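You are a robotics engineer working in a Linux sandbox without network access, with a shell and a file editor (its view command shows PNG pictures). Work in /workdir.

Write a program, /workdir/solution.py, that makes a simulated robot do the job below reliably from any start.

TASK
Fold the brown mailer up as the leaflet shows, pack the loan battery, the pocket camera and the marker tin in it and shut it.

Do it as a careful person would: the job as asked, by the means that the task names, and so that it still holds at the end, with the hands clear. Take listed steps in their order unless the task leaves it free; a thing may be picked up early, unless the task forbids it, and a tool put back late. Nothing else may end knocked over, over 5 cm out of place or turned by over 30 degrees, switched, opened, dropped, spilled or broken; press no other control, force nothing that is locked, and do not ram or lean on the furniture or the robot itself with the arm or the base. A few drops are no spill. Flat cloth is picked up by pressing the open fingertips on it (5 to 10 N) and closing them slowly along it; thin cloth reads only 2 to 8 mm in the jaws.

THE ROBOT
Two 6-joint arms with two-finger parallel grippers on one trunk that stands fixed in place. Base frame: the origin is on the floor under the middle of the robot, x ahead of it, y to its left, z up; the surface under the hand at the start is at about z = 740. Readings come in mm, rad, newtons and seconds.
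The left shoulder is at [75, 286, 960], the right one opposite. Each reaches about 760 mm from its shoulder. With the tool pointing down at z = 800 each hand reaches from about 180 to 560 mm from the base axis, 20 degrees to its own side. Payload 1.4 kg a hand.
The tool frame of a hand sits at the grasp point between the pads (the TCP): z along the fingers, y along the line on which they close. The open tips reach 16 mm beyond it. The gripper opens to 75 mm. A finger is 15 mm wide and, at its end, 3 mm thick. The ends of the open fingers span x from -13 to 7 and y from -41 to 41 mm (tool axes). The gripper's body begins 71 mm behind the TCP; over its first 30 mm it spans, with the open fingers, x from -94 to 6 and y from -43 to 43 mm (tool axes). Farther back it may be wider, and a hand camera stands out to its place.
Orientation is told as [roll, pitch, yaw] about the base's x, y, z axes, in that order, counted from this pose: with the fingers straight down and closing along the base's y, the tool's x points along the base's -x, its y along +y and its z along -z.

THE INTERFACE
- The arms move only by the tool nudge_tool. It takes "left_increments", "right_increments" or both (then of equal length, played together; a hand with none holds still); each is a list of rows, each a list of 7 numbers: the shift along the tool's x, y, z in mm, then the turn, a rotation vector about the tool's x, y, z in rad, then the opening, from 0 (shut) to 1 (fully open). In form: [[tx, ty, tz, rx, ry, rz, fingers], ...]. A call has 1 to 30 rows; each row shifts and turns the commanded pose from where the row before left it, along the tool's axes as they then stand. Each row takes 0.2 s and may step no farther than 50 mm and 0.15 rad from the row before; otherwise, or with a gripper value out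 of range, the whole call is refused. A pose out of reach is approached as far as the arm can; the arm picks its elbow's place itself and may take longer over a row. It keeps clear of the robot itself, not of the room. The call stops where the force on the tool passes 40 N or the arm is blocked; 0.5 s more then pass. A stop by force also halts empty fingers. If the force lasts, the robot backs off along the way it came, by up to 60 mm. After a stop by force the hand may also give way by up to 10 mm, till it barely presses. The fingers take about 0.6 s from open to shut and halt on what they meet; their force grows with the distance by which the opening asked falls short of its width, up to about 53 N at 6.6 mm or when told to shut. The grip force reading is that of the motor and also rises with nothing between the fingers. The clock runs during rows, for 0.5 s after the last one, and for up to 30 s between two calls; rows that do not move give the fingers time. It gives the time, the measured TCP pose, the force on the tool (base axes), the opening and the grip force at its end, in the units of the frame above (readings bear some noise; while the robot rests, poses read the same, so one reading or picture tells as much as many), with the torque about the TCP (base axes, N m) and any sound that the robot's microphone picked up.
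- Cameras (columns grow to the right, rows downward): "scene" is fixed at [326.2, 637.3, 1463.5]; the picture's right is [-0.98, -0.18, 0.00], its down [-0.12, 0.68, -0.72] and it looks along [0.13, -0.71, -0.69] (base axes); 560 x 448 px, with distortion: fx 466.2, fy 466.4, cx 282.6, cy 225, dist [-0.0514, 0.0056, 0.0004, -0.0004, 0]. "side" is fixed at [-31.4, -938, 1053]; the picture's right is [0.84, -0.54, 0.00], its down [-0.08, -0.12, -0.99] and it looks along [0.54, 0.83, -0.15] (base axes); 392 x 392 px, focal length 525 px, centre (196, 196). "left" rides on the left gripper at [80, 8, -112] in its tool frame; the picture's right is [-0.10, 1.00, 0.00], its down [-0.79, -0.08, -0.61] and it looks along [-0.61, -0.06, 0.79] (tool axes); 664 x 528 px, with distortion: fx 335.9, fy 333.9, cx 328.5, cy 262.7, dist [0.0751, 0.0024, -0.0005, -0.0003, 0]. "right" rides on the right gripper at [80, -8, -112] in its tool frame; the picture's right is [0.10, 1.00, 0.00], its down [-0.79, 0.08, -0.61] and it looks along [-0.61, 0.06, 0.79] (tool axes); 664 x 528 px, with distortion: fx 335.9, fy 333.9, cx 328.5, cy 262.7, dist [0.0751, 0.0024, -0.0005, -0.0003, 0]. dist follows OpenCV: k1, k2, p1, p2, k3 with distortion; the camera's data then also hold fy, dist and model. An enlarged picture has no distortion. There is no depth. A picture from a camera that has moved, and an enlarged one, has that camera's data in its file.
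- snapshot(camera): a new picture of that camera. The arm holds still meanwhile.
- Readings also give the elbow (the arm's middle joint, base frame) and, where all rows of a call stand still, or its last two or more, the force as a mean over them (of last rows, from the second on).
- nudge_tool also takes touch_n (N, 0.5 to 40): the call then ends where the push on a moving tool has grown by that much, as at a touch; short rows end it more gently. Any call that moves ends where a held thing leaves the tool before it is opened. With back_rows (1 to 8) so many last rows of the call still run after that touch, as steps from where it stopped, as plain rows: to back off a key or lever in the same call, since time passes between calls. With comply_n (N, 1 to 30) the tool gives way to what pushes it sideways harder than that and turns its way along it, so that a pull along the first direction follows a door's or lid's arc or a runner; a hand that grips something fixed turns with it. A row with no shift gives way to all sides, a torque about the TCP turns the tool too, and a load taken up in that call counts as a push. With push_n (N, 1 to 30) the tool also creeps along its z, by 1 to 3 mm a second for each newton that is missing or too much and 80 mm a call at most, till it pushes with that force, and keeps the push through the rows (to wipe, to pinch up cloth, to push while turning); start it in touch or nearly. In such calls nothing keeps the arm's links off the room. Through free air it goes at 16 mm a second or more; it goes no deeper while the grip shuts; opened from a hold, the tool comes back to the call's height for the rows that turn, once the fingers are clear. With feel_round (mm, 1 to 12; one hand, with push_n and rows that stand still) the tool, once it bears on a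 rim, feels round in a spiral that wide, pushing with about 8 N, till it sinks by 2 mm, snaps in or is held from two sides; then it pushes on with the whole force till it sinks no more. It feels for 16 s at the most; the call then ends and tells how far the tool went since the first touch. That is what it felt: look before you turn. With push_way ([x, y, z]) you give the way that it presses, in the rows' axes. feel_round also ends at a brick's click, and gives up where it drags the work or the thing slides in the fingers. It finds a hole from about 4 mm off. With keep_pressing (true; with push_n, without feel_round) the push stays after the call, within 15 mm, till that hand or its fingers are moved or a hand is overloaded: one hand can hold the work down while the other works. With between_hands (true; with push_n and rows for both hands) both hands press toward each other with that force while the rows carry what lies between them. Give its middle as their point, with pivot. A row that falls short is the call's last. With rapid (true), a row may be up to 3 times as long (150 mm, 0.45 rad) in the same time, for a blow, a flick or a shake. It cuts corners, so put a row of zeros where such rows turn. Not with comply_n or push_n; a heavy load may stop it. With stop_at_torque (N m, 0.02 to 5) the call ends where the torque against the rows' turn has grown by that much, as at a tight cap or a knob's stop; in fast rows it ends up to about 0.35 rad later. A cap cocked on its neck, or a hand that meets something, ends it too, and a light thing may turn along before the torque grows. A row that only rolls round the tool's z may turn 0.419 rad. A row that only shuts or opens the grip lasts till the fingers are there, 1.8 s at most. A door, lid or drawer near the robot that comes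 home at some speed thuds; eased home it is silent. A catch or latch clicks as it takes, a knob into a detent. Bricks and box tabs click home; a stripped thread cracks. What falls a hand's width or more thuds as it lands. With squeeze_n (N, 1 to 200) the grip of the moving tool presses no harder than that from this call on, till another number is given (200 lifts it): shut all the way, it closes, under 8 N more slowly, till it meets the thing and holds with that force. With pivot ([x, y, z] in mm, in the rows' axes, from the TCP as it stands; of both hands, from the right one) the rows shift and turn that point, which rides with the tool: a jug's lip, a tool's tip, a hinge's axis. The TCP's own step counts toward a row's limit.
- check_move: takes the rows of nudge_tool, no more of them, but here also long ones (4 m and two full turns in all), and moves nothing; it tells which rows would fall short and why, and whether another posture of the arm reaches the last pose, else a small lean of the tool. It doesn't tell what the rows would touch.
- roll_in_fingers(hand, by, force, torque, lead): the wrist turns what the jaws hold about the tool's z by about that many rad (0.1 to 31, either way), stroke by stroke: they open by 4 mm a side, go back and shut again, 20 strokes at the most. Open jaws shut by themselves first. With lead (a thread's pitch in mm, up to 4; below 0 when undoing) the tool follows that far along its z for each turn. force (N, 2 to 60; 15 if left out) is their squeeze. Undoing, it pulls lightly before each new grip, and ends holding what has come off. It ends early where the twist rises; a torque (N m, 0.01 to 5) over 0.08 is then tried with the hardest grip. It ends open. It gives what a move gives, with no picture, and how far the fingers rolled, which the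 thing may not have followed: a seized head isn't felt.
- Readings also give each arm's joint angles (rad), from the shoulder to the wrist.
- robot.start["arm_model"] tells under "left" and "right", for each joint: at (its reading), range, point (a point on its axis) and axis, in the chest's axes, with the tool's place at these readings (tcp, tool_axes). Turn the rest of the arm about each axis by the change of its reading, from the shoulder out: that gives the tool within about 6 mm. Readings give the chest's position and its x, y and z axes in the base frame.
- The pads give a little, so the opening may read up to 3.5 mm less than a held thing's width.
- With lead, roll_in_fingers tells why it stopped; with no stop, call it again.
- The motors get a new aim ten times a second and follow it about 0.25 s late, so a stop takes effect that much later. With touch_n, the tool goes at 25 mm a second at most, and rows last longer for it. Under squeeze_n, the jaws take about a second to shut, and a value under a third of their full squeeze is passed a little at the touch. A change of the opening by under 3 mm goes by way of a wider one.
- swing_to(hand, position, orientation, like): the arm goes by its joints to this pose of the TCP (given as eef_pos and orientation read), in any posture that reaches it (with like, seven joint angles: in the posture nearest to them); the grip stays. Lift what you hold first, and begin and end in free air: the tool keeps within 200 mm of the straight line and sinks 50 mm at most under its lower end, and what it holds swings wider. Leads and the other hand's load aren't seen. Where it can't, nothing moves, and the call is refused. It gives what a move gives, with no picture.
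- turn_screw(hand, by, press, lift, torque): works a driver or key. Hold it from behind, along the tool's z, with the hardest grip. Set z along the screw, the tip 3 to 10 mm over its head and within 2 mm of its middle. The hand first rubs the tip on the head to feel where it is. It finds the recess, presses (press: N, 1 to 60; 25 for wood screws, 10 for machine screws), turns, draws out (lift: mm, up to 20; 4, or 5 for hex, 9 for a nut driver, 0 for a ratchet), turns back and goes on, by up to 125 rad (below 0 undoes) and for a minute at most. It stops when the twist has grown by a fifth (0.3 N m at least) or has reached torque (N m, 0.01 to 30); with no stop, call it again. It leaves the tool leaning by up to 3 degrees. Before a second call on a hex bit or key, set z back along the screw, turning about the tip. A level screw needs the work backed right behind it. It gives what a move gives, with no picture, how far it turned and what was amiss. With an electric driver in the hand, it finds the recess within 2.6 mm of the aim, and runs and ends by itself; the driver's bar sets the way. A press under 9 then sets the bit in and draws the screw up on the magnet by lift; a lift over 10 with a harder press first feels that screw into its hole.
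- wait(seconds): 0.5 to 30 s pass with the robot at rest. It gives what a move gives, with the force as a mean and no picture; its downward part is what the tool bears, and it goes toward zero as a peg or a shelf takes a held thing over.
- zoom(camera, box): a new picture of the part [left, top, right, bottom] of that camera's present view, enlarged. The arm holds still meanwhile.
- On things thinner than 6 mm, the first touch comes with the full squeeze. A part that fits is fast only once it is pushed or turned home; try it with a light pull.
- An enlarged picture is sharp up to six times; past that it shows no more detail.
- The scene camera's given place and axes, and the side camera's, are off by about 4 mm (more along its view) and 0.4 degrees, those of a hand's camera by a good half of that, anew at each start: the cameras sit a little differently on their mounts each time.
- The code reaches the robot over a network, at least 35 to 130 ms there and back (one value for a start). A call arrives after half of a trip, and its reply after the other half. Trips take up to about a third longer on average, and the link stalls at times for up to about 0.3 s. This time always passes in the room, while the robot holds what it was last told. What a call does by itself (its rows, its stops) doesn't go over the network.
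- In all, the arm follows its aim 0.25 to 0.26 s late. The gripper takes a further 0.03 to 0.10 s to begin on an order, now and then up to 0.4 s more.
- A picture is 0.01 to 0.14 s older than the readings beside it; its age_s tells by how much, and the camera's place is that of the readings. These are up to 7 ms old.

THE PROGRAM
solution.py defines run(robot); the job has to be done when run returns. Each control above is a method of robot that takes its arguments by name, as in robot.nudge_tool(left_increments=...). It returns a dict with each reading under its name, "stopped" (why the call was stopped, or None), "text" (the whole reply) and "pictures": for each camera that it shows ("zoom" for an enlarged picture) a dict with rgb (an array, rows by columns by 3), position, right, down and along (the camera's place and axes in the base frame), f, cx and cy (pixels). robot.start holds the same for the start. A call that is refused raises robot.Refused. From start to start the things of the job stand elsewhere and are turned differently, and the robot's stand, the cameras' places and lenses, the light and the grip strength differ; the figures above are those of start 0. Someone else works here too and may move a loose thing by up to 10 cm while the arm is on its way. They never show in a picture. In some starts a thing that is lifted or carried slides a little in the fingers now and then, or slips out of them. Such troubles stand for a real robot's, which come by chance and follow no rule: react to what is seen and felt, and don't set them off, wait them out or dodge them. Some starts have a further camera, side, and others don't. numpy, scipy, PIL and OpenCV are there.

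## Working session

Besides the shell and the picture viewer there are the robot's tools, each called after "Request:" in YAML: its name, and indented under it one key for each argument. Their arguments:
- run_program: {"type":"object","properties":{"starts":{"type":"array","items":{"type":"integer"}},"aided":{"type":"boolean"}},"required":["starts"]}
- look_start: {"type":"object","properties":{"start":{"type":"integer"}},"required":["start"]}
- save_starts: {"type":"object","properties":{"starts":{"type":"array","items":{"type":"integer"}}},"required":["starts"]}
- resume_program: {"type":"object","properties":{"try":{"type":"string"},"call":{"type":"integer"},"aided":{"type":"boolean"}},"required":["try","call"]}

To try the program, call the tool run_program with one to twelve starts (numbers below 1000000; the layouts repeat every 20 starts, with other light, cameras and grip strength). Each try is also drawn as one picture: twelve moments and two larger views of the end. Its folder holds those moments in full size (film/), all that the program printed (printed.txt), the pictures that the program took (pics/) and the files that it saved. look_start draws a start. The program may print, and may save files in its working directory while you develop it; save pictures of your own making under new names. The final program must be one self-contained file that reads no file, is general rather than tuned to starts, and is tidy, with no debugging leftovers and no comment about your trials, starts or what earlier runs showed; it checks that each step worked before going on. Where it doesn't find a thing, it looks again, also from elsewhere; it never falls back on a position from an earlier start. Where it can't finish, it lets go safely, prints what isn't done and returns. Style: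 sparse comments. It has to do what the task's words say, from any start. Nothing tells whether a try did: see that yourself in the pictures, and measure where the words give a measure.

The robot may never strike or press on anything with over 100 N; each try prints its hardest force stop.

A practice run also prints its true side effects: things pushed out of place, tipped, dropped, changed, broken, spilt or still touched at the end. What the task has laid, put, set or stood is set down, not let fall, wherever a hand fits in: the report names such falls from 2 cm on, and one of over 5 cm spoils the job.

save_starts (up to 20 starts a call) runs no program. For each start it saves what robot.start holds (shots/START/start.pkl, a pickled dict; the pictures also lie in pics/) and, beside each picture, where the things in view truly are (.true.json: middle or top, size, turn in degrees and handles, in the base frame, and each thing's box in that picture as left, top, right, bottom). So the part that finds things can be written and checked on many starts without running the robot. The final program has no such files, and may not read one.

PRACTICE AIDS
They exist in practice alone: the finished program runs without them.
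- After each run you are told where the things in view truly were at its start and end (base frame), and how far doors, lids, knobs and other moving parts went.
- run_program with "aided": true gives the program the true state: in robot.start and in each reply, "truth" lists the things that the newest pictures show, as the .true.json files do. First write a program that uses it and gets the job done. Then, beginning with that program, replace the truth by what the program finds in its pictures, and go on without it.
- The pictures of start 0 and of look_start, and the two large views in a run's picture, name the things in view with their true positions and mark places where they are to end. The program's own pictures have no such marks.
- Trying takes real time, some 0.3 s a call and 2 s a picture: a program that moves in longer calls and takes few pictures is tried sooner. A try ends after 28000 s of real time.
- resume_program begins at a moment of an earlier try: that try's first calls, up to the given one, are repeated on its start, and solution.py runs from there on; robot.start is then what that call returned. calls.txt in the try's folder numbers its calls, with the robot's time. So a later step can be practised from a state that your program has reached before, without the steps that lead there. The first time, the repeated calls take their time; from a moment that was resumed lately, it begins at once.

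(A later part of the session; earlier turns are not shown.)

Request:
run_program:
  starts: [22,26,28,30,32,36,37,38,51,53,55,59]
  aided: true

```text
start 22: the program ran to its end; ended at 1141 s after 599 calls; force stops 0; side effects: none; picture: runs/067_start22/film.png
truly, at the start (base frame, mm): brown mailer middle [498.0, -50.0, 741.0], turned -63.0 degrees; loan battery middle [514.0, 283.0, 753.0], turned -126.0 degrees; brown mailer inside top [501.0, -49.0, 742.0], turned -63.0 degrees; pocket camera middle [618.0, -209.0, 756.0], turned -141.0 degrees; marker tin middle [427.0, -236.0, 752.0], turned -57.0 degrees; brown mailer front wall middle [430.0, -85.0, 741.0], turned to -0.0 degrees (shut 90.0, open 0.0); brown mailer left inner wall middle [416.0, 108.0, 741.0], turned to -0.0 degrees (shut 90.0, open 0.0); brown mailer left wall top middle [429.0, 83.0, 741.0], turned to -0.0 degrees (shut 90.0, open 0.0); brown mailer left front ear middle [378.0, 18.0, 741.0], turned to -0.0 degrees (shut 90.0, open 0.0); brown mailer right front ear middle [484.0, -188.0, 741.0], turned to -0.0 degrees (shut 90.0, open 0.0); brown mailer left outer wall middle [442.0, 58.0, 741.0], turned to -0.0 degrees (shut 90.0, open 0.0); brown mailer right outer wall middle [554.0, -159.0, 741.0], turned to -0.0 degrees (shut 90.0, open 0.0); brown mailer left back ear middle [512.0, 87.0, 741.0], turned to 0.0 degrees (shut 90.0, open 0.0); brown mailer right wall top middle [566.0, -184.0, 741.0], turned to -0.0 degrees (shut 90.0, open 0.0); brown mailer right inner wall middle [579.0, -209.0, 741.0], turned to -0.0 degrees (shut 90.0, open 0.0); brown mailer back wall middle [566.0, -15.0, 741.0], turned to 0.0 degrees (shut 90.0, open 0.0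)
truly, at the end (base frame, mm): brown mailer middle [417.0, 3.0, 741.0], turned -88.0 degrees; loan battery middle [416.0, 65.0, 755.0], turned 176.0 degrees; brown mailer inside top [421.0, 3.0, 742.0], turned -88.0 degrees; pocket camera middle [418.0, -51.0, 756.0], turned 93.0 degrees; marker tin middle [421.0, 4.0, 754.0], turned -62.0 degrees; brown mailer left wall top middle [414.0, 97.0, 793.0], turned to 89.1 degrees (shut 90.0, open 0.0); marker block middle [514.0, -395.0, 752.0], turned 96.0 degrees; marker block middle [459.0, -495.0, 752.0], turned 82.0 degrees; brown mailer left front ear middle [385.0, 96.0, 766.0], turned to 89.4 degrees (shut 90.0, open 0.0); brown mailer right wall top middle [420.0, -90.0, 793.0], turned to 89.5 degrees (shut 90.0, open 0.0); new filter middle [514.0, 425.0, 747.0], turned -90.0 degrees; brown mailer right front ear middle [390.0, -91.0, 766.0], turned to 89.4 degrees (shut 90.0, open 0.0); brown mailer left outer wall middle [414.0, 99.0, 767.0], turned to 89.5 degrees (shut 90.0, open 0.0); brown mailer left inner wall middle [414.0, 94.0, 768.0], turned to 90.1 degrees (shut 90.0, open 0.0); brown mailer left lid wing middle [414.0, 90.0, 772.0], turned to 92.3 degrees (shut 90.0, open 0.0); brown mailer right outer wall middle [420.0, -93.0, 767.0], turned to 89.5 degrees (shut 90.0, open 0.0)
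truly, parts that move: brown mailer front wall turns from 90 (shut) to 0 (open) degrees: -0 at the start, -0 to 149.5 on the way, 88.4 at the end; brown mailer left inner wall turns from 90 (shut) to 0 (open) degrees: -0 at the start, -0 to 97.7 on the way, 90.1 at the end; brown mailer left wall top turns from 90 (shut) to 0 (open) degrees: -0 at the start, -0.1 to 99 on the way, 89.1 at the end; brown mailer left front ear turns from 90 (shut) to 0 (open) degrees: -0 at the start, -20.1 to 149.9 on the way, 89.4 at the end; brown mailer right front ear turns from 90 (shut) to 0 (open) degrees: -0 at the start, -20.1 to 149.6 on the way, 89.4 at the end; brown mailer left outer wall turns from 90 (shut) to 0 (open) degrees: -0 at the start, -1.9 to 90.5 on the way, 89.5 at the end; brown mailer right outer wall turns from 90 (shut) to 0 (open) degrees: -0 at the start, -1.3 to 90.5 on the way, 89.5 at the end; brown mailer left back ear turns from 90 (shut) to 0 (open) degrees: 0 at the start, -14.2 to 148.8 on the way, 89.4 at the end
The mailer is folded, packed and shut.
END t 1141.3 calls 599 cpu 22

start 26: the program ran to its end; ended at 1188 s after 605 calls; force stops 0; side effects: none; picture: runs/067_start26/film.png
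truly, at the start (base frame, mm): brown mailer middle [473.0, -163.0, 741.0], turned -63.0 degrees; loan battery middle [568.0, 258.0, 753.0], turned -11.0 degrees; brown mailer inside top [476.0, -161.0, 742.0], turned -63.0 degrees; pocket camera middle [699.0, -172.0, 755.0], turned 112.0 degrees; marker tin middle [624.0, -271.0, 752.0], turned -46.0 degrees; brown mailer left inner wall middle [391.0, -5.0, 741.0], turned to -0.0 degrees (shut 90.0, open 0.0); brown mailer left wall top middle [403.0, -30.0, 741.0], turned to -0.0 degrees (shut 90.0, open 0.0); brown mailer left front ear middle [352.0, -95.0, 741.0], turned to -0.0 degrees (shut 90.0, open 0.0); brown mailer front wall middle [405.0, -198.0, 741.0], turned to 0.0 degrees (shut 90.0, open 0.0); brown mailer left outer wall middle [416.0, -55.0, 741.0], turned to -0.0 degrees (shut 90.0, open 0.0); brown mailer left back ear middle [486.0, -26.0, 741.0], turned to -0.0 degrees (shut 90.0, open 0.0); brown mailer right front ear middle [459.0, -300.0, 741.0], turned to 0.0 degrees (shut 90.0, open 0.0); brown mailer right outer wall middle [529.0, -271.0, 741.0], turned to 0.0 degrees (shut 90.0, open 0.0); brown mailer back wall middle [541.0, -127.0, 741.0], turned to -0.0 degrees (shut 90.0, open 0.0); brown mailer left lid wing middle [560.0, 3.0, 741.0], turned to 0.0 degrees (shut 90.0, open 0.0); brown mailer right wall top middle [542.0, -296.0, 741.0], turned to -0.0 degrees (shut 90.0, open 0.0)
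truly, at the end (base frame, mm): brown mailer middle [409.0, -9.0, 741.0], turned -90.0 degrees; loan battery middle [409.0, 49.0, 755.0], turned 4.0 degrees; brown mailer inside top [413.0, -9.0, 742.0], turned -90.0 degrees; pocket camera middle [411.0, -68.0, 756.0], turned 89.0 degrees; marker tin middle [417.0, -11.0, 754.0], turned -43.0 degrees; new filter middle [464.0, 375.0, 747.0], turned -90.0 degrees; marker block middle [464.0, -445.0, 752.0], turned 96.0 degrees; lens hood middle [494.0, 535.0, 864.0], turned -90.0 degrees; brown mailer right wall top middle [409.0, -103.0, 793.0], turned to 90.0 degrees (shut 90.0, open 0.0); brown mailer right front ear middle [379.0, -103.0, 766.0], turned to 89.4 degrees (shut 90.0, open 0.0); imager lens middle [494.0, 535.0, 832.0], turned -90.0 degrees; brown mailer right outer wall middle [409.0, -105.0, 767.0], turned to 89.5 degrees (shut 90.0, open 0.0); brown mailer left wall top middle [410.0, 85.0, 793.0], turned to 89.7 degrees (shut 90.0, open 0.0); brown mailer right inner wall middle [409.0, -100.0, 768.0], turned to 89.2 degrees (shut 90.0, open 0.0); brown mailer right lid wing middle [408.0, -96.0, 772.0], turned to 93.1 degrees (shut 90.0, open 0.0); marker block middle [409.0, -545.0, 752.0], turned 82.0 degrees
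truly, parts that move: brown mailer left inner wall turns from 90 (shut) to 0 (open) degrees: -0 at the start, -1.9 to 107.8 on the way, 89.5 at the end; brown mailer left wall top turns from 90 (shut) to 0 (open) degrees: -0 at the start, -0.1 to 98.3 on the way, 89.7 at the end; brown mailer left front ear turns from 90 (shut) to 0 (open) degrees: -0 at the start, -22.8 to 149.4 on the way, 89.4 at the end; brown mailer front wall turns from 90 (shut) to 0 (open) degrees: 0 at the start, 0 to 150.5 on the way, 87.7 at the end; brown mailer left outer wall turns from 90 (shut) to 0 (open) degrees: -0 at the start, -0.3 to 90.5 on the way, 89.5 at the end; brown mailer left back ear turns from 90 (shut) to 0 (open) degrees: -0 at the start, -14.7 to 148.6 on the way, 89.5 at the end; brown mailer right front ear turns from 90 (shut) to 0 (open) degrees: 0 at the start, -22.8 to 144.8 on the way, 89.4 at the end; brown mailer right outer wall turns from 90 (shut) to 0 (open) degrees: 0 at the start, -0.6 to 90.5 on the way, 89.5 at the end
The mailer is folded, packed and shut.
END t 1188.1 calls 605 cpu 24

start 28: the program ran to its end; ended at 342 s after 201 calls; force stops 0; side effects: none; picture: runs/067_start28/film.png
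truly, at the start (base frame, mm): brown mailer middle [446.0, 58.0, 741.0], turned -58.0 degrees; loan battery middle [708.0, 207.0, 753.0], turned 13.0 degrees; brown mailer inside top [449.0, 60.0, 742.0], turned -58.0 degrees; pocket camera middle [356.0, -228.0, 754.0], turned -100.0 degrees; marker tin middle [688.0, -151.0, 752.0], turned 161.0 degrees; brown mailer right front ear middle [442.0, -79.0, 741.0], turned to -0.0 degrees (shut 90.0, open 0.0); brown mailer left front ear middle [321.0, 117.0, 741.0], turned to -0.0 degrees (shut 90.0, open 0.0); brown mailer left wall top middle [367.0, 186.0, 741.0], turned to -0.0 degrees (shut 90.0, open 0.0); brown mailer front wall middle [381.0, 18.0, 741.0], turned to 0.0 degrees (shut 90.0, open 0.0); brown mailer left outer wall middle [382.0, 162.0, 741.0], turned to -0.0 degrees (shut 90.0, open 0.0); brown mailer left inner wall middle [352.0, 210.0, 741.0], turned to 0.0 degrees (shut 90.0, open 0.0); brown mailer right wall top middle [525.0, -69.0, 741.0], turned to -0.0 degrees (shut 90.0, open 0.0); brown mailer right outer wall middle [510.0, -45.0, 741.0], turned to -0.0 degrees (shut 90.0, open 0.0); brown mailer right inner wall middle [539.0, -93.0, 741.0], turned to 0.0 degrees (shut 90.0, open 0.0); brown mailer left back ear middle [449.0, 196.0, 741.0], turned to 0.0 degrees (shut 90.0, open 0.0); marker block middle [464.0, -395.0, 752.0], turned 96.0 degrees
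truly, at the end (base frame, mm): brown mailer middle [419.0, 4.0, 741.0], turned -87.0 degrees; loan battery middle [708.0, 207.0, 753.0], turned 13.0 degrees; brown mailer inside top [423.0, 5.0, 742.0], turned -87.0 degrees; pocket camera middle [546.0, -256.0, 754.0], turned -86.0 degrees; marker tin middle [688.0, -151.0, 752.0], turned 161.0 degrees; marker block middle [464.0, -395.0, 752.0], turned 96.0 degrees; new filter middle [464.0, 425.0, 747.0], turned -90.0 degrees; marker block middle [409.0, -495.0, 752.0], turned 82.0 degrees; brown mailer left inner wall middle [410.0, 182.0, 741.0], turned to 0.0 degrees (shut 90.0, open 0.0); brown mailer right inner wall middle [429.0, -173.0, 741.0], turned to -0.1 degrees (shut 90.0, open 0.0); brown mailer left wall top middle [411.0, 154.0, 741.0], turned to -0.0 degrees (shut 90.0, open 0.0); brown mailer right front ear middle [351.0, -115.0, 741.0], turned to 0.0 degrees (shut 90.0, open 0.0); brown mailer right wall top middle [428.0, -146.0, 741.0], turned to -0.2 degrees (shut 90.0, open 0.0); brown mailer left front ear middle [338.0, 115.0, 741.0], turned to 0.1 degrees (shut 90.0, open 0.0); brown mailer left outer wall middle [413.0, 126.0, 741.0], turned to 0.0 degrees (shut 90.0, open 0.0); brown mailer right outer wall middle [426.0, -117.0, 741.0], turned to 0.2 degrees (shut 90.0, open 0.0)
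truly, parts that move: brown mailer right front ear turns from 90 (shut) to 0 (open) degrees: -0 at the start, -0 to -0 on the way, 0 at the end; brown mailer left front ear turns from 90 (shut) to 0 (open) degrees: -0 at the start, -0 to 0.1 on the way, 0.1 at the end; brown mailer left wall top turns from 90 (shut) to 0 (open) degrees: -0 at the start, -0.1 to -0 on the way, -0 at the end; brown mailer front wall turns from 90 (shut) to 0 (open) degrees: 0 at the start, 0 to 0.1 on the way, 0.1 at the end; brown mailer left outer wall turns from 90 (shut) to 0 (open) degrees: -0 at the start, -0.1 to -0 on the way, 0 at the end; brown mailer left inner wall turns from 90 (shut) to 0 (open) degrees: 0 at the start, 0 to 0.2 on the way, 0 at the end; brown mailer right wall top turns from 90 (shut) to 0 (open) degrees: -0 at the start, -0.2 to -0 on the way, -0.2 at the end; brown mailer right outer wall turns from 90 (shut) to 0 (open) degrees: -0 at the start, -0 to 0.2 on the way, 0.2 at the end
Stopped: could not start the front and back creases. Not done: raise the back wall; make room at the sides; raise the front wall and fold the ears in; fold and lock the side walls; pack the battery, the camera and the tin; fold the wings; shut the lid.
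END t 342.0 calls 201 cpu 10

start 30: the program ran to its end; ended at 977 s after 482 calls; force stops 0; side effects: none; picture: runs/067_start30/film.png
truly, at the start (base frame, mm): brown mailer middle [467.0, 37.0, 741.0], turned -116.0 degrees; loan battery middle [693.0, 303.0, 753.0], turned -99.0 degrees; brown mailer inside top [471.0, 35.0, 742.0], turned -116.0 degrees; pocket camera middle [522.0, -161.0, 754.0], turned 23.0 degrees; marker tin middle [618.0, -160.0, 752.0], turned 147.0 degrees; marker block middle [409.0, -545.0, 752.0], turned 6.0 degrees; marker block middle [409.0, -445.0, 752.0], turned 82.0 degrees; brown mailer front wall middle [399.0, 71.0, 741.0], turned to 0.0 degrees (shut 90.0, open 0.0); marker block middle [409.0, -645.0, 752.0], turned -6.0 degrees; brown mailer left front ear middle [451.0, 174.0, 741.0], turned to -0.0 degrees (shut 90.0, open 0.0); brown mailer right front ear middle [348.0, -33.0, 741.0], turned to -0.0 degrees (shut 90.0, open 0.0); brown mailer left outer wall middle [522.0, 146.0, 741.0], turned to -0.0 degrees (shut 90.0, open 0.0); brown mailer right outer wall middle [413.0, -72.0, 741.0], turned to -0.0 degrees (shut 90.0, open 0.0); marker block middle [464.0, -345.0, 752.0], turned 96.0 degrees; brown mailer left wall top middle [534.0, 171.0, 741.0], turned to -0.0 degrees (shut 90.0, open 0.0); brown mailer right wall top middle [400.0, -98.0, 741.0], turned to -0.0 degrees (shut 90.0, open 0.0)
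truly, at the end (base frame, mm): brown mailer middle [414.0, 16.0, 741.0], turned -90.0 degrees; loan battery middle [728.0, 136.0, 753.0], turned -90.0 degrees; brown mailer inside top [418.0, 16.0, 742.0], turned -90.0 degrees; pocket camera middle [606.0, -55.0, 754.0], turned 143.0 degrees; marker tin middle [618.0, -160.0, 752.0], turned 147.0 degrees; marker block middle [409.0, -445.0, 752.0], turned 82.0 degrees; marker block middle [464.0, -345.0, 752.0], turned 96.0 degrees; brown mailer left lid wing middle [458.0, 107.0, 846.0], turned to 81.3 degrees (shut 90.0, open 0.0); brown mailer left wall top middle [413.0, 110.0, 793.0], turned to 89.6 degrees (shut 90.0, open 0.0); brown mailer left front ear middle [383.0, 109.0, 766.0], turned to 89.4 degrees (shut 90.0, open 0.0); new filter middle [464.0, 475.0, 747.0], turned -90.0 degrees; brown mailer left outer wall middle [413.0, 112.0, 767.0], turned to 89.4 degrees (shut 90.0, open 0.0); brown mailer left inner wall middle [413.0, 107.0, 768.0], turned to 89.6 degrees (shut 90.0, open 0.0); marker block middle [409.0, -545.0, 752.0], turned 6.0 degrees; brown mailer right lid wing middle [478.0, -90.0, 844.0], turned to 0.7 degrees (shut 90.0, open 0.0); brown mailer right wall top middle [415.0, -78.0, 793.0], turned to 88.9 degrees (shut 90.0, open 0.0)
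truly, parts that move: brown mailer front wall turns from 90 (shut) to 0 (open) degrees: 0 at the start, 0 to 149.1 on the way, 88.4 at the end; brown mailer left front ear turns from 90 (shut) to 0 (open) degrees: -0 at the start, -18.8 to 148.4 on the way, 89.4 at the end; brown mailer right front ear turns from 90 (shut) to 0 (open) degrees: -0 at the start, -18.8 to 147 on the way, 89.4 at the end; brown mailer left outer wall turns from 90 (shut) to 0 (open) degrees: -0 at the start, -0 to 90.5 on the way, 89.4 at the end; brown mailer right outer wall turns from 90 (shut) to 0 (open) degrees: -0 at the start, -0.2 to 90.5 on the way, 89.4 at the end; brown mailer left wall top turns from 90 (shut) to 0 (open) degrees: -0 at the start, -0.2 to 92 on the way, 89.6 at the end; brown mailer right wall top turns from 90 (shut) to 0 (open) degrees: -0 at the start, -0.4 to 100.4 on the way, 88.9 at the end; brown mailer right inner wall turns from 90 (shut) to 0 (open) degrees: -0 at the start, -1.6 to 108.3 on the way, 90.3 at the end
Stopped: could not pack the battery. Not done: pack the battery, the camera and the tin; fold the wings; shut the lid.
END t 976.8 calls 482 cpu 23

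start 32: the program ran to its end; ended at 1432 s after 831 calls; force stops 0; side effects: none; picture: runs/067_start32/film.png
truly, at the start (base frame, mm): brown mailer middle [433.0, -34.0, 741.0], turned -125.0 degrees; loan battery middle [438.0, 325.0, 753.0], turned -45.0 degrees; brown mailer inside top [436.0, -36.0, 742.0], turned -125.0 degrees; pocket camera middle [564.0, -205.0, 756.0], turned -114.0 degrees; marker tin middle [681.0, -236.0, 752.0], turned 157.0 degrees; brown mailer front wall middle [369.0, 10.0, 741.0], turned to -0.0 degrees (shut 90.0, open 0.0); brown mailer left front ear middle [436.0, 104.0, 741.0], turned to -0.0 degrees (shut 90.0, open 0.0); brown mailer left outer wall middle [502.0, 67.0, 741.0], turned to -0.0 degrees (shut 90.0, open 0.0); marker block middle [409.0, -495.0, 752.0], turned 82.0 degrees; brown mailer right front ear middle [305.0, -86.0, 741.0], turned to 0.0 degrees (shut 90.0, open 0.0); brown mailer left wall top middle [518.0, 90.0, 741.0], turned to -0.0 degrees (shut 90.0, open 0.0); brown mailer left inner wall middle [534.0, 113.0, 741.0], turned to -0.0 degrees (shut 90.0, open 0.0); marker block middle [409.0, -595.0, 752.0], turned 6.0 degrees; brown mailer right outer wall middle [363.0, -134.0, 741.0], turned to 0.0 degrees (shut 90.0, open 0.0); marker block middle [464.0, -395.0, 752.0], turned 96.0 degrees; brown mailer left back ear middle [560.0, 19.0, 741.0], turned to 0.0 degrees (shut 90.0, open 0.0)
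truly, at the end (base frame, mm): brown mailer middle [528.0, -5.0, 741.0], turned -74.0 degrees; loan battery middle [513.0, 49.0, 755.0], turned -167.0 degrees; brown mailer inside top [532.0, -4.0, 742.0], turned -74.0 degrees; pocket camera middle [531.0, -70.0, 756.0], turned -81.0 degrees; marker tin middle [532.0, -5.0, 754.0], turned -179.0 degrees; marker block middle [464.0, -395.0, 752.0], turned 96.0 degrees; new filter middle [464.0, 425.0, 747.0], turned -90.0 degrees; marker block middle [409.0, -495.0, 752.0], turned 82.0 degrees; marker block middle [544.0, -395.0, 752.0], turned -174.0 degrees; lens hood middle [494.0, 585.0, 864.0], turned -90.0 degrees; cracked filter middle [494.0, 585.0, 861.0], turned -90.0 degrees; imager lens middle [494.0, 585.0, 832.0], turned -90.0 degrees; brown mailer left lid wing middle [509.0, 80.0, 819.0], turned to 90.6 degrees (shut 90.0, open 0.0); marker block middle [409.0, -595.0, 752.0], turned 6.0 degrees; brown mailer left wall top middle [502.0, 85.0, 793.0], turned to 91.8 degrees (shut 90.0, open 0.0); brown mailer left front ear middle [474.0, 77.0, 766.0], turned to 89.4 degrees (shut 90.0, open 0.0)
truly, parts that move: brown mailer front wall turns from 90 (shut) to 0 (open) degrees: -0 at the start, -0 to 150.3 on the way, 88.3 at the end; brown mailer left front ear turns from 90 (shut) to 0 (open) degrees: -0 at the start, -22.3 to 146.2 on the way, 89.4 at the end; brown mailer left outer wall turns from 90 (shut) to 0 (open) degrees: -0 at the start, -0.6 to 90.5 on the way, 89.5 at the end; brown mailer right front ear turns from 90 (shut) to 0 (open) degrees: 0 at the start, -22.3 to 147.2 on the way, 89.4 at the end; brown mailer left wall top turns from 90 (shut) to 0 (open) degrees: -0 at the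 start, -0.2 to 100.4 on the way, 91.8 at the end; brown mailer left inner wall turns from 90 (shut) to 0 (open) degrees: -0 at the start, -0 to 107.6 on the way, 87.4 at the end; brown mailer right outer wall turns from 90 (shut) to 0 (open) degrees: 0 at the start, -0.3 to 90.5 on the way, 89.5 at the end; brown mailer left back ear turns from 90 (shut) to 0 (open) degrees: 0 at the start, -14.5 to 145.5 on the way, 89.4 at the end
Stopped: could not fold the tuck flap. Not done: shut the lid.
END t 1432.0 calls 831 cpu 31

start 36: the program ran to its end; ended at 130 s after 94 calls; force stops 0; side effects: none; picture: runs/067_start36/film.png
truly, at the start (base frame, mm): brown mailer middle [290.0, 19.0, 741.0], turned -74.0 degrees; loan battery middle [528.0, 292.0, 753.0], turned -151.0 degrees; brown mailer inside top [294.0, 20.0, 742.0], turned -74.0 degrees; pocket camera middle [490.0, -225.0, 754.0], turned 49.0 degrees; marker tin middle [259.0, -168.0, 752.0], turned 147.0 degrees; brown mailer right inner wall middle [339.0, -152.0, 741.0], turned to -0.0 degrees (shut 90.0, open 0.0); brown mailer right wall top middle [331.0, -125.0, 741.0], turned to -0.0 degrees (shut 90.0, open 0.0); brown mailer right outer wall middle [324.0, -98.0, 741.0], turned to -0.0 degrees (shut 90.0, open 0.0); brown mailer right back ear middle [394.0, -71.0, 741.0], turned to 0.0 degrees (shut 90.0, open 0.0); brown mailer right front ear middle [249.0, -112.0, 741.0], turned to -0.0 degrees (shut 90.0, open 0.0); brown mailer left outer wall middle [257.0, 137.0, 741.0], turned to 0.0 degrees (shut 90.0, open 0.0); brown mailer left wall top middle [249.0, 164.0, 741.0], turned to 0.0 degrees (shut 90.0, open 0.0); brown mailer left front ear middle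 [186.0, 110.0, 741.0], turned to -0.0 degrees (shut 90.0, open 0.0); brown mailer right lid wing middle [468.0, -41.0, 741.0], turned to 0.0 degrees (shut 90.0, open 0.0); brown mailer left back ear middle [331.0, 151.0, 741.0], turned to 0.0 degrees (shut 90.0, open 0.0); brown mailer left inner wall middle [242.0, 190.0, 741.0], turned to 0.0 degrees (shut 90.0, open 0.0)
truly, at the end (base frame, mm): brown mailer middle [290.0, 19.0, 741.0], turned -74.0 degrees; loan battery middle [528.0, 292.0, 753.0], turned -151.0 degrees; brown mailer inside top [294.0, 20.0, 742.0], turned -74.0 degrees; pocket camera middle [490.0, -225.0, 754.0], turned 49.0 degrees; marker tin middle [259.0, -168.0, 752.0], turned 147.0 degrees; marker block middle [364.0, -395.0, 752.0], turned 96.0 degrees; new filter middle [364.0, 425.0, 747.0], turned -90.0 degrees; brown mailer left inner wall middle [242.0, 190.0, 741.0], turned to 0.0 degrees (shut 90.0, open 0.0); marker block middle [309.0, -495.0, 752.0], turned 82.0 degrees; marker block middle [444.0, -395.0, 752.0], turned -174.0 degrees; brown mailer left wall top middle [249.0, 164.0, 741.0], turned to 0.0 degrees (shut 90.0, open 0.0); brown mailer left back ear middle [331.0, 151.0, 741.0], turned to 0.0 degrees (shut 90.0, open 0.0); brown mailer right inner wall middle [339.0, -152.0, 741.0], turned to -0.0 degrees (shut 90.0, open 0.0); lens hood middle [394.0, 585.0, 864.0], turned -90.0 degrees; brown mailer left outer wall middle [257.0, 137.0, 741.0], turned to 0.0 degrees (shut 90.0, open 0.0); brown mailer left lid wing middle [410.0, 164.0, 741.0], turned to 0.0 degrees (shut 90.0, open 0.0)
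truly, parts that move: brown mailer right inner wall turns from 90 (shut) to 0 (open) degrees: -0 at the start, -0 to -0 on the way, -0 at the end; brown mailer right wall top turns from 90 (shut) to 0 (open) degrees: -0 at the start, -0 to -0 on the way, -0 at the end; brown mailer right outer wall turns from 90 (shut) to 0 (open) degrees: -0 at the start, -0 to -0 on the way, -0 at the end; brown mailer right back ear turns from 90 (shut) to 0 (open) degrees: 0 at the start, 0 to 0 on the way, 0 at the end; brown mailer right front ear turns from 90 (shut) to 0 (open) degrees: -0 at the start, -0 to -0 on the way, -0 at the end; brown mailer left outer wall turns from 90 (shut) to 0 (open) degrees: 0 at the start, 0 to 0 on the way, 0 at the end; brown mailer left wall top turns from 90 (shut) to 0 (open) degrees: 0 at the start, 0 to 0 on the way, 0 at the end; brown mailer left front ear turns from 90 (shut) to 0 (open) degrees: -0 at the start, -0 to -0 on the way, -0 at the end
Stopped: the arm does not get there. Not done: lay the blank out; raise the back wall; make room at the sides; raise the front wall and fold the ears in; fold and lock the side walls; pack the battery, the camera and the tin; fold the wings; shut the lid.
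END t 130.2 calls 94 cpu 6

start 37: the program ran to its end; ended at 1039 s after 546 calls; force stops 0; side effects: none; picture: runs/067_start37/film.png
truly, at the start (base frame, mm): brown mailer middle [471.0, -28.0, 741.0], turned -103.0 degrees; loan battery middle [604.0, 276.0, 753.0], turned -76.0 degrees; brown mailer inside top [474.0, -29.0, 742.0], turned -103.0 degrees; pocket camera middle [726.0, -272.0, 754.0], turned 40.0 degrees; marker tin middle [595.0, -231.0, 752.0], turned -56.0 degrees; brown mailer right inner wall middle [431.0, -202.0, 741.0], turned to 0.0 degrees (shut 90.0, open 0.0); brown mailer right wall top middle [437.0, -175.0, 741.0], turned to -0.0 degrees (shut 90.0, open 0.0); brown mailer right front ear middle [371.0, -124.0, 741.0], turned to -0.0 degrees (shut 90.0, open 0.0); brown mailer right outer wall middle [444.0, -147.0, 741.0], turned to -0.0 degrees (shut 90.0, open 0.0); brown mailer right back ear middle [518.0, -158.0, 741.0], turned to 0.0 degrees (shut 90.0, open 0.0); brown mailer front wall middle [396.0, -11.0, 741.0], turned to 0.0 degrees (shut 90.0, open 0.0); brown mailer right lid wing middle [598.0, -167.0, 741.0], turned to 0.0 degrees (shut 90.0, open 0.0); brown mailer left front ear middle [423.0, 101.0, 741.0], turned to -0.0 degrees (shut 90.0, open 0.0); brown mailer back wall middle [546.0, -45.0, 741.0], turned to -0.0 degrees (shut 90.0, open 0.0); marker block middle [464.0, -445.0, 752.0], turned 96.0 degrees; brown mailer lid middle [620.0, -62.0, 741.0], turned to -0.0 degrees (shut 90.0, open 0.0)
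truly, at the end (base frame, mm): brown mailer middle [414.0, -26.0, 741.0], turned -89.0 degrees; loan battery middle [417.0, 33.0, 755.0], turned 4.0 degrees; brown mailer inside top [418.0, -25.0, 742.0], turned -89.0 degrees; pocket camera middle [419.0, -81.0, 756.0], turned 88.0 degrees; marker tin middle [421.0, -25.0, 754.0], turned -52.0 degrees; new filter middle [464.0, 375.0, 747.0], turned -90.0 degrees; marker block middle [464.0, -445.0, 752.0], turned 96.0 degrees; brown mailer right wall top middle [416.0, -119.0, 793.0], turned to 88.9 degrees (shut 90.0, open 0.0); brown mailer right front ear middle [386.0, -120.0, 766.0], turned to 89.4 degrees (shut 90.0, open 0.0); lens hood middle [494.0, 535.0, 864.0], turned -90.0 degrees; cracked filter middle [494.0, 535.0, 861.0], turned -90.0 degrees; brown mailer right outer wall middle [416.0, -122.0, 767.0], turned to 89.5 degrees (shut 90.0, open 0.0); brown mailer right inner wall middle [416.0, -116.0, 768.0], turned to 90.3 degrees (shut 90.0, open 0.0); brown mailer right lid wing middle [415.0, -112.0, 772.0], turned to 93.0 degrees (shut 90.0, open 0.0); imager lens middle [494.0, 535.0, 832.0], turned -90.0 degrees; marker block middle [409.0, -545.0, 752.0], turned 82.0 degrees
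truly, parts that move: brown mailer right inner wall turns from 90 (shut) to 0 (open) degrees: 0 at the start, 0 to 107.8 on the way, 90.3 at the end; brown mailer right wall top turns from 90 (shut) to 0 (open) degrees: -0 at the start, -0.2 to 100.2 on the way, 88.9 at the end; brown mailer right front ear turns from 90 (shut) to 0 (open) degrees: -0 at the start, -17.6 to 149.6 on the way, 89.4 at the end; brown mailer right outer wall turns from 90 (shut) to 0 (open) degrees: -0 at the start, -0.1 to 90.5 on the way, 89.5 at the end; brown mailer right back ear turns from 90 (shut) to 0 (open) degrees: 0 at the start, -13.6 to 150 on the way, 89.5 at the end; brown mailer front wall turns from 90 (shut) to 0 (open) degrees: 0 at the start, 0 to 148.7 on the way, 87.2 at the end; brown mailer right lid wing turns from 90 (shut) to 0 (open) degrees: 0 at the start, -12.2 to 172 on the way, 93 at the end; brown mailer left front ear turns from 90 (shut) to 0 (open) degrees: -0 at the start, -17.6 to 146.8 on the way, 89.4 at the end
The mailer is folded, packed and shut.
END t 1039.1 calls 546 cpu 20

start 38: the program ran to its end; ended at 1130 s after 598 calls; force stops 0; side effects: none; picture: runs/067_start38/film.png
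truly, at the start (base frame, mm): brown mailer middle [419.0, 41.0, 741.0], turned -118.0 degrees; loan battery middle [584.0, 137.0, 753.0], turned -79.0 degrees; brown mailer inside top [423.0, 39.0, 742.0], turned -118.0 degrees; pocket camera middle [566.0, -274.0, 754.0], turned -150.0 degrees; marker tin middle [361.0, -289.0, 752.0], turned -14.0 degrees; brown mailer front wall middle [351.0, 77.0, 741.0], turned to 0.0 degrees (shut 90.0, open 0.0); brown mailer right inner wall middle [336.0, -116.0, 741.0], turned to 0.0 degrees (shut 90.0, open 0.0); brown mailer right wall top middle [349.0, -92.0, 741.0], turned to -0.0 degrees (shut 90.0, open 0.0); brown mailer left front ear middle [407.0, 178.0, 741.0], turned to -0.0 degrees (shut 90.0, open 0.0); brown mailer right front ear middle [298.0, -25.0, 741.0], turned to -0.0 degrees (shut 90.0, open 0.0); brown mailer right outer wall middle [362.0, -67.0, 741.0], turned to -0.0 degrees (shut 90.0, open 0.0); brown mailer right back ear middle [432.0, -96.0, 741.0], turned to 0.0 degrees (shut 90.0, open 0.0); brown mailer left outer wall middle [476.0, 149.0, 741.0], turned to -0.0 degrees (shut 90.0, open 0.0); brown mailer right lid wing middle [506.0, -125.0, 741.0], turned to 0.0 degrees (shut 90.0, open 0.0); brown mailer left wall top middle [490.0, 174.0, 741.0], turned to 0.0 degrees (shut 90.0, open 0.0); brown mailer back wall middle [487.0, 5.0, 741.0], turned to -0.0 degrees (shut 90.0, open 0.0)
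truly, at the end (base frame, mm): brown mailer middle [429.0, -4.0, 741.0], turned -86.0 degrees; loan battery middle [422.0, 54.0, 755.0], turned 8.0 degrees; brown mailer inside top [433.0, -4.0, 742.0], turned -86.0 degrees; pocket camera middle [417.0, -64.0, 756.0], turned -93.0 degrees; marker tin middle [436.0, -3.0, 754.0], turned -10.0 degrees; lens hood middle [444.0, 485.0, 864.0], turned -90.0 degrees; cracked filter middle [444.0, 485.0, 861.0], turned -90.0 degrees; new filter middle [414.0, 325.0, 747.0], turned -90.0 degrees; imager lens middle [444.0, 485.0, 832.0], turned -90.0 degrees; lamp ring middle [444.0, 485.0, 803.0], turned -90.0 degrees; marker block middle [414.0, -495.0, 752.0], turned 96.0 degrees; brown mailer right wall top middle [436.0, -98.0, 793.0], turned to 88.9 degrees (shut 90.0, open 0.0); brown mailer right front ear middle [405.0, -100.0, 767.0], turned to 89.4 degrees (shut 90.0, open 0.0); brown mailer left wall top middle [422.0, 90.0, 793.0], turned to 93.2 degrees (shut 90.0, open 0.0); brown mailer right outer wall middle [437.0, -100.0, 767.0], turned to 89.4 degrees (shut 90.0, open 0.0); brown mailer left front ear middle [391.0, 87.0, 767.0], turned to 89.4 degrees (shut 90.0, open 0.0)
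truly, parts that move: brown mailer front wall turns from 90 (shut) to 0 (open) degrees: 0 at the start, 0 to 152 on the way, 85.2 at the end; brown mailer right inner wall turns from 90 (shut) to 0 (open) degrees: 0 at the start, 0 to 108.9 on the way, 90.3 at the end; brown mailer right wall top turns from 90 (shut) to 0 (open) degrees: -0 at the start, -0.1 to 97.7 on the way, 88.9 at the end; brown mailer left front ear turns from 90 (shut) to 0 (open) degrees: -0 at the start, -27.4 to 144.9 on the way, 89.4 at the end; brown mailer right front ear turns from 90 (shut) to 0 (open) degrees: -0 at the start, -27.4 to 146.3 on the way, 89.4 at the end; brown mailer right outer wall turns from 90 (shut) to 0 (open) degrees: -0 at the start, -0 to 90.5 on the way, 89.4 at the end; brown mailer right back ear turns from 90 (shut) to 0 (open) degrees: 0 at the start, -13.6 to 149.3 on the way, 89.4 at the end; brown mailer left outer wall turns from 90 (shut) to 0 (open) degrees: -0 at the start, -0.1 to 90.5 on the way, 89.4 at the end
The mailer is folded, packed and shut.
END t 1129.7 calls 598 cpu 36

start 51: the program ran to its end; ended at 1133 s after 598 calls; force stops 0; side effects: none; picture: runs/067_start51/film.png
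truly, at the start (base frame, mm): brown mailer middle [445.0, -79.0, 741.0], turned -94.0 degrees; loan battery middle [552.0, 138.0, 753.0], turned 61.0 degrees; brown mailer inside top [449.0, -79.0, 742.0], turned -94.0 degrees; pocket camera middle [449.0, -390.0, 754.0], turned -162.0 degrees; marker tin middle [593.0, -276.0, 752.0], turned -38.0 degrees; brown mailer right front ear middle [361.0, -189.0, 741.0], turned to -0.0 degrees (shut 90.0, open 0.0); brown mailer left front ear middle [378.0, 42.0, 741.0], turned to -0.0 degrees (shut 90.0, open 0.0); brown mailer right wall top middle [434.0, -229.0, 741.0], turned to -0.0 degrees (shut 90.0, open 0.0); brown mailer right inner wall middle [432.0, -256.0, 741.0], turned to 0.0 degrees (shut 90.0, open 0.0); brown mailer right outer wall middle [436.0, -200.0, 741.0], turned to -0.0 degrees (shut 90.0, open 0.0); brown mailer front wall middle [368.0, -73.0, 741.0], turned to 0.0 degrees (shut 90.0, open 0.0); brown mailer left outer wall middle [453.0, 43.0, 741.0], turned to -0.0 degrees (shut 90.0, open 0.0); brown mailer left wall top middle [455.0, 71.0, 741.0], turned to -0.0 degrees (shut 90.0, open 0.0); brown mailer right back ear middle [512.0, -199.0, 741.0], turned to 0.0 degrees (shut 90.0, open 0.0); brown mailer left inner wall middle [457.0, 99.0, 741.0], turned to 0.0 degrees (shut 90.0, open 0.0); brown mailer back wall middle [522.0, -84.0, 741.0], turned to -0.0 degrees (shut 90.0, open 0.0)
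truly, at the end (base frame, mm): brown mailer middle [395.0, -7.0, 741.0], turned -88.0 degrees; loan battery middle [397.0, 49.0, 755.0], turned 0.0 degrees; brown mailer inside top [399.0, -7.0, 742.0], turned -88.0 degrees; pocket camera middle [405.0, -65.0, 756.0], turned -85.0 degrees; marker tin middle [400.0, -9.0, 754.0], turned -44.0 degrees; lens hood middle [494.0, 485.0, 864.0], turned -90.0 degrees; new filter middle [464.0, 325.0, 747.0], turned -90.0 degrees; imager lens middle [494.0, 485.0, 832.0], turned -90.0 degrees; brown mailer right wall top middle [398.0, -101.0, 793.0], turned to 91.4 degrees (shut 90.0, open 0.0); brown mailer right front ear middle [366.0, -102.0, 768.0], turned to 89.4 degrees (shut 90.0, open 0.0); lamp ring middle [494.0, 485.0, 803.0], turned -90.0 degrees; brown mailer right outer wall middle [398.0, -103.0, 767.0], turned to 89.5 degrees (shut 90.0, open 0.0); brown mailer right inner wall middle [398.0, -98.0, 768.0], turned to 87.8 degrees (shut 90.0, open 0.0); brown mailer right lid wing middle [397.0, -94.0, 772.0], turned to 92.6 degrees (shut 90.0, open 0.0); brown mailer left wall top middle [392.0, 87.0, 793.0], turned to 86.1 degrees (shut 90.0, open 0.0); marker block middle [464.0, -495.0, 752.0], turned 96.0 degrees
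truly, parts that move: brown mailer right front ear turns from 90 (shut) to 0 (open) degrees: -0 at the start, -17.7 to 146 on the way, 89.4 at the end; brown mailer left front ear turns from 90 (shut) to 0 (open) degrees: -0 at the start, -17.7 to 147.3 on the way, 89.4 at the end; brown mailer right wall top turns from 90 (shut) to 0 (open) degrees: -0 at the start, -0.1 to 100.8 on the way, 91.4 at the end; brown mailer right inner wall turns from 90 (shut) to 0 (open) degrees: 0 at the start, 0 to 107.2 on the way, 87.8 at the end; brown mailer right outer wall turns from 90 (shut) to 0 (open) degrees: -0 at the start, -0.5 to 90.5 on the way, 89.5 at the end; brown mailer front wall turns from 90 (shut) to 0 (open) degrees: 0 at the start, 0 to 148.7 on the way, 84 at the end; brown mailer left outer wall turns from 90 (shut) to 0 (open) degrees: -0 at the start, -0.1 to 90.5 on the way, 89.5 at the end; brown mailer left wall top turns from 90 (shut) to 0 (open) degrees: -0 at the start, -0.1 to 100.8 on the way, 86.1 at the end
The mailer is folded, packed and shut.
END t 1132.9 calls 598 cpu 24

start 53: the program ran to its end; ended at 1301 s after 737 calls; force stops 0; side effects: none; picture: runs/067_start53/film.png
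truly, at the start (base frame, mm): brown mailer middle [397.0, 64.0, 741.0], turned 137.0 degrees; loan battery middle [526.0, 234.0, 753.0], turned 5.0 degrees; brown mailer inside top [394.0, 61.0, 742.0], turned 137.0 degrees; pocket camera middle [456.0, -211.0, 754.0], turned 132.0 degrees; marker tin middle [528.0, -125.0, 752.0], turned 75.0 degrees; marker block middle [309.0, -545.0, 752.0], turned 82.0 degrees; marker block middle [364.0, -445.0, 752.0], turned 96.0 degrees; brown mailer right outer wall middle [307.0, 147.0, 741.0], turned to -0.0 degrees (shut 90.0, open 0.0); brown mailer right back ear middle [261.0, 87.0, 741.0], turned to 0.0 degrees (shut 90.0, open 0.0); brown mailer right wall top middle [286.0, 166.0, 741.0], turned to -0.0 degrees (shut 90.0, open 0.0); brown mailer right inner wall middle [266.0, 185.0, 741.0], turned to 0.0 degrees (shut 90.0, open 0.0); marker block middle [309.0, -645.0, 752.0], turned 6.0 degrees; brown mailer right front ear middle [363.0, 198.0, 741.0], turned to -0.0 degrees (shut 90.0, open 0.0); brown mailer back wall middle [344.0, 7.0, 741.0], turned to -0.0 degrees (shut 90.0, open 0.0); marker block middle [444.0, -445.0, 752.0], turned -174.0 degrees; brown mailer right lid wing middle [214.0, 23.0, 741.0], turned to 0.0 degrees (shut 90.0, open 0.0)
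truly, at the end (base frame, mm): brown mailer middle [372.0, 21.0, 741.0], turned -97.0 degrees; loan battery middle [386.0, 76.0, 755.0], turned -6.0 degrees; brown mailer inside top [376.0, 20.0, 742.0], turned -97.0 degrees; pocket camera middle [367.0, -38.0, 756.0], turned 88.0 degrees; marker tin middle [376.0, 20.0, 754.0], turned 50.0 degrees; new filter middle [364.0, 375.0, 747.0], turned -90.0 degrees; marker block middle [364.0, -445.0, 752.0], turned 96.0 degrees; lens hood middle [394.0, 535.0, 864.0], turned -90.0 degrees; imager lens middle [394.0, 535.0, 832.0], turned -90.0 degrees; lamp ring middle [394.0, 535.0, 803.0], turned -90.0 degrees; marker block middle [444.0, -445.0, 752.0], turned -174.0 degrees; brown mailer left lid wing middle [379.0, 107.0, 806.0], turned to 94.1 degrees (shut 90.0, open 0.0); brown mailer left wall top middle [383.0, 114.0, 793.0], turned to 90.7 degrees (shut 90.0, open 0.0); brown mailer left front ear middle [353.0, 117.0, 766.0], turned to 89.4 degrees (shut 90.0, open 0.0); marker block middle [309.0, -545.0, 752.0], turned 82.0 degrees; brown mailer left outer wall middle [383.0, 116.0, 767.0], turned to 89.5 degrees (shut 90.0, open 0.0)
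truly, parts that move: brown mailer right outer wall turns from 90 (shut) to 0 (open) degrees: -0 at the start, -0 to 90.5 on the way, 89.5 at the end; brown mailer right back ear turns from 90 (shut) to 0 (open) degrees: 0 at the start, -17.2 to 143.7 on the way, 89.5 at the end; brown mailer right wall top turns from 90 (shut) to 0 (open) degrees: -0 at the start, -0 to 98.3 on the way, 91.8 at the end; brown mailer right inner wall turns from 90 (shut) to 0 (open) degrees: 0 at the start, 0 to 97.4 on the way, 87.4 at the end; brown mailer right front ear turns from 90 (shut) to 0 (open) degrees: -0 at the start, -15.4 to 147.4 on the way, 89.4 at the end; brown mailer back wall turns from 90 (shut) to 0 (open) degrees: -0 at the start, -0.6 to 92.1 on the way, 91.5 at the end; brown mailer right lid wing turns from 90 (shut) to 0 (open) degrees: 0 at the start, -13.2 to 172 on the way, 92.8 at the end; brown mailer front wall turns from 90 (shut) to 0 (open) degrees: 0 at the start, 0 to 148.3 on the way, 88.2 at the end
Stopped: could not tuck the flap in. Not done: shut the lid.
END t 1301.0 calls 737 cpu 28

start 55: the program ran to its end; ended at 501 s after 269 calls; force stops 0; side effects: none; picture: runs/067_start55/film.png
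truly, at the start (base frame, mm): brown mailer middle [336.0, 102.0, 741.0], turned 55.0 degrees; loan battery middle [405.0, 378.0, 753.0], turned 66.0 degrees; brown mailer inside top [333.0, 104.0, 742.0], turned 55.0 degrees; pocket camera middle [545.0, -172.0, 754.0], turned 86.0 degrees; marker tin middle [557.0, -96.0, 752.0], turned 100.0 degrees; marker block middle [309.0, -495.0, 752.0], turned 6.0 degrees; brown mailer right back ear middle [342.0, 240.0, 741.0], turned to 0.0 degrees (shut 90.0, open 0.0); marker block middle [309.0, -395.0, 752.0], turned 82.0 degrees; brown mailer right outer wall middle [407.0, 201.0, 741.0], turned to -0.0 degrees (shut 90.0, open 0.0); brown mailer right wall top middle [423.0, 224.0, 741.0], turned to -0.0 degrees (shut 90.0, open 0.0); brown mailer back wall middle [273.0, 147.0, 741.0], turned to -0.0 degrees (shut 90.0, open 0.0); brown mailer right lid wing middle [272.0, 278.0, 741.0], turned to 0.0 degrees (shut 90.0, open 0.0); brown mailer right inner wall middle [439.0, 247.0, 741.0], turned to -0.0 degrees (shut 90.0, open 0.0); marker block middle [309.0, -595.0, 752.0], turned -6.0 degrees; brown mailer lid middle [211.0, 191.0, 741.0], turned to -0.0 degrees (shut 90.0, open 0.0); brown mailer right front ear middle [464.0, 152.0, 741.0], turned to -0.0 degrees (shut 90.0, open 0.0)
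truly, at the end (base frame, mm): brown mailer middle [331.0, -12.0, 768.0], turned -97.0 degrees; loan battery middle [486.0, 414.0, 753.0], turned 15.0 degrees; brown mailer inside top [334.0, -12.0, 771.0], turned -97.0 degrees; pocket camera middle [245.0, -64.0, 756.0], turned 168.0 degrees; marker tin middle [595.0, -96.0, 752.0], turned 80.0 degrees; marker block middle [309.0, -395.0, 752.0], turned 82.0 degrees; marker block middle [364.0, -295.0, 752.0], turned 96.0 degrees; brown mailer right lid wing middle [318.0, -118.0, 889.0], turned to -0.0 degrees (shut 90.0, open 0.0); brown mailer right inner wall middle [302.0, -185.0, 779.0], turned to 4.0 degrees (shut 90.0, open 0.0); brown mailer right back ear middle [351.0, -131.0, 818.0], turned to -3.2 degrees (shut 90.0, open 0.0); brown mailer right wall top middle [312.0, -161.0, 769.0], turned to 21.0 degrees (shut 90.0, open 0.0); brown mailer left lid wing middle [339.0, 94.0, 886.0], turned to 16.6 degrees (shut 90.0, open 0.0); marker block middle [444.0, -295.0, 752.0], turned -174.0 degrees; brown mailer left inner wall middle [352.0, 165.0, 768.0], turned to 0.1 degrees (shut 90.0, open 0.0); marker block middle [309.0, -495.0, 752.0], turned 6.0 degrees; brown mailer right outer wall middle [316.0, -133.0, 768.0], turned to 0.9 degrees (shut 90.0, open 0.0)
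truly, parts that move: brown mailer right back ear turns from 90 (shut) to 0 (open) degrees: 0 at the start, -15.5 to 1.3 on the way, -3.2 at the end; brown mailer right outer wall turns from 90 (shut) to 0 (open) degrees: -0 at the start, -0.1 to 7.2 on the way, 0.9 at the end; brown mailer right wall top turns from 90 (shut) to 0 (open) degrees: -0 at the start, -0.2 to 48.2 on the way, 21 at the end; brown mailer back wall turns from 90 (shut) to 0 (open) degrees: -0 at the start, -0.6 to 88.8 on the way, 81.3 at the end; brown mailer right lid wing turns from 90 (shut) to 0 (open) degrees: 0 at the start, -0.1 to 0.2 on the way, -0 at the end; brown mailer right inner wall turns from 90 (shut) to 0 (open) degrees: -0 at the start, -0 to 16.3 on the way, 4 at the end; brown mailer lid turns from 90 (shut) to 0 (open) degrees: -0 at the start, -0 to 17.3 on the way, 3.2 at the end; brown mailer right front ear turns from 90 (shut) to 0 (open) degrees: -0 at the start, -0 to 3.2 on the way, 1.2 at the end
Stopped: the camera was not found. Not done: make room at the sides; raise the front wall and fold the ears in; fold and lock the side walls; pack the battery, the camera and the tin; fold the wings; shut the lid.
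END t 500.5 calls 269 cpu 20

start 59: the program ran to its end; ended at 1030 s after 540 calls; force stops 0; side effects: none; picture: runs/067_start59/film.png
truly, at the start (base frame, mm): brown mailer middle [437.0, -93.0, 741.0], turned -104.0 degrees; loan battery middle [486.0, 183.0, 753.0], turned 45.0 degrees; brown mailer inside top [441.0, -93.0, 742.0], turned -104.0 degrees; pocket camera middle [585.0, -303.0, 754.0], turned 32.0 degrees; marker tin middle [399.0, -323.0, 752.0], turned 24.0 degrees; brown mailer right inner wall middle [395.0, -265.0, 741.0], turned to 0.0 degrees (shut 90.0, open 0.0); brown mailer right wall top middle [401.0, -238.0, 741.0], turned to 0.0 degrees (shut 90.0, open 0.0); brown mailer right outer wall middle [408.0, -211.0, 741.0], turned to -0.0 degrees (shut 90.0, open 0.0); brown mailer right front ear middle [336.0, -187.0, 741.0], turned to -0.0 degrees (shut 90.0, open 0.0); brown mailer left front ear middle [391.0, 38.0, 741.0], turned to -0.0 degrees (shut 90.0, open 0.0); brown mailer right back ear middle [483.0, -223.0, 741.0], turned to 0.0 degrees (shut 90.0, open 0.0); brown mailer front wall middle [363.0, -74.0, 741.0], turned to 0.0 degrees (shut 90.0, open 0.0); brown mailer left outer wall middle [466.0, 26.0, 741.0], turned to -0.0 degrees (shut 90.0, open 0.0); brown mailer right lid wing middle [562.0, -233.0, 741.0], turned to 0.0 degrees (shut 90.0, open 0.0); brown mailer left wall top middle [473.0, 53.0, 741.0], turned to -0.0 degrees (shut 90.0, open 0.0); brown mailer left inner wall middle [480.0, 80.0, 741.0], turned to -0.0 degrees (shut 90.0, open 0.0)
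truly, at the end (base frame, mm): brown mailer middle [414.0, -15.0, 741.0], turned -91.0 degrees; loan battery middle [424.0, 44.0, 755.0], turned -8.0 degrees; brown mailer inside top [418.0, -15.0, 742.0], turned -91.0 degrees; pocket camera middle [419.0, -75.0, 756.0], turned 92.0 degrees; marker tin middle [419.0, -17.0, 754.0], turned 21.0 degrees; brown mailer right wall top middle [412.0, -109.0, 793.0], turned to 92.4 degrees (shut 90.0, open 0.0); new filter middle [514.0, 325.0, 747.0], turned -90.0 degrees; brown mailer right front ear middle [382.0, -108.0, 767.0], turned to 89.4 degrees (shut 90.0, open 0.0); lens hood middle [544.0, 485.0, 864.0], turned -90.0 degrees; cracked filter middle [544.0, 485.0, 861.0], turned -90.0 degrees; brown mailer right outer wall middle [412.0, -111.0, 767.0], turned to 89.5 degrees (shut 90.0, open 0.0); brown mailer right inner wall middle [412.0, -106.0, 768.0], turned to 86.8 degrees (shut 90.0, open 0.0); brown mailer right lid wing middle [412.0, -102.0, 772.0], turned to 92.9 degrees (shut 90.0, open 0.0); brown mailer left wall top middle [416.0, 79.0, 793.0], turned to 89.2 degrees (shut 90.0, open 0.0); brown mailer left front ear middle [385.0, 79.0, 767.0], turned to 89.4 degrees (shut 90.0, open 0.0); brown mailer right back ear middle [441.0, -109.0, 765.0], turned to 89.5 degrees (shut 90.0, open 0.0)
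truly, parts that move: brown mailer right inner wall turns from 90 (shut) to 0 (open) degrees: 0 at the start, -0.2 to 108.5 on the way, 86.8 at the end; brown mailer right wall top turns from 90 (shut) to 0 (open) degrees: 0 at the start, -1.4 to 100.6 on the way, 92.4 at the end; brown mailer right outer wall turns from 90 (shut) to 0 (open) degrees: -0 at the start, -6 to 90.5 on the way, 89.5 at the end; brown mailer right front ear turns from 90 (shut) to 0 (open) degrees: -0 at the start, -20.8 to 149.2 on the way, 89.4 at the end; brown mailer left front ear turns from 90 (shut) to 0 (open) degrees: -0 at the start, -20.8 to 146.8 on the way, 89.4 at the end; brown mailer right back ear turns from 90 (shut) to 0 (open) degrees: 0 at the start, -18.3 to 139.7 on the way, 89.5 at the end; brown mailer front wall turns from 90 (shut) to 0 (open) degrees: 0 at the start, 0 to 149.8 on the way, 86.4 at the end; brown mailer left outer wall turns from 90 (shut) to 0 (open) degrees: -0 at the start, -0.1 to 90.5 on the way, 89.5 at the end
The mailer is folded, packed and shut.
END t 1030.5 calls 540 cpu 23
```

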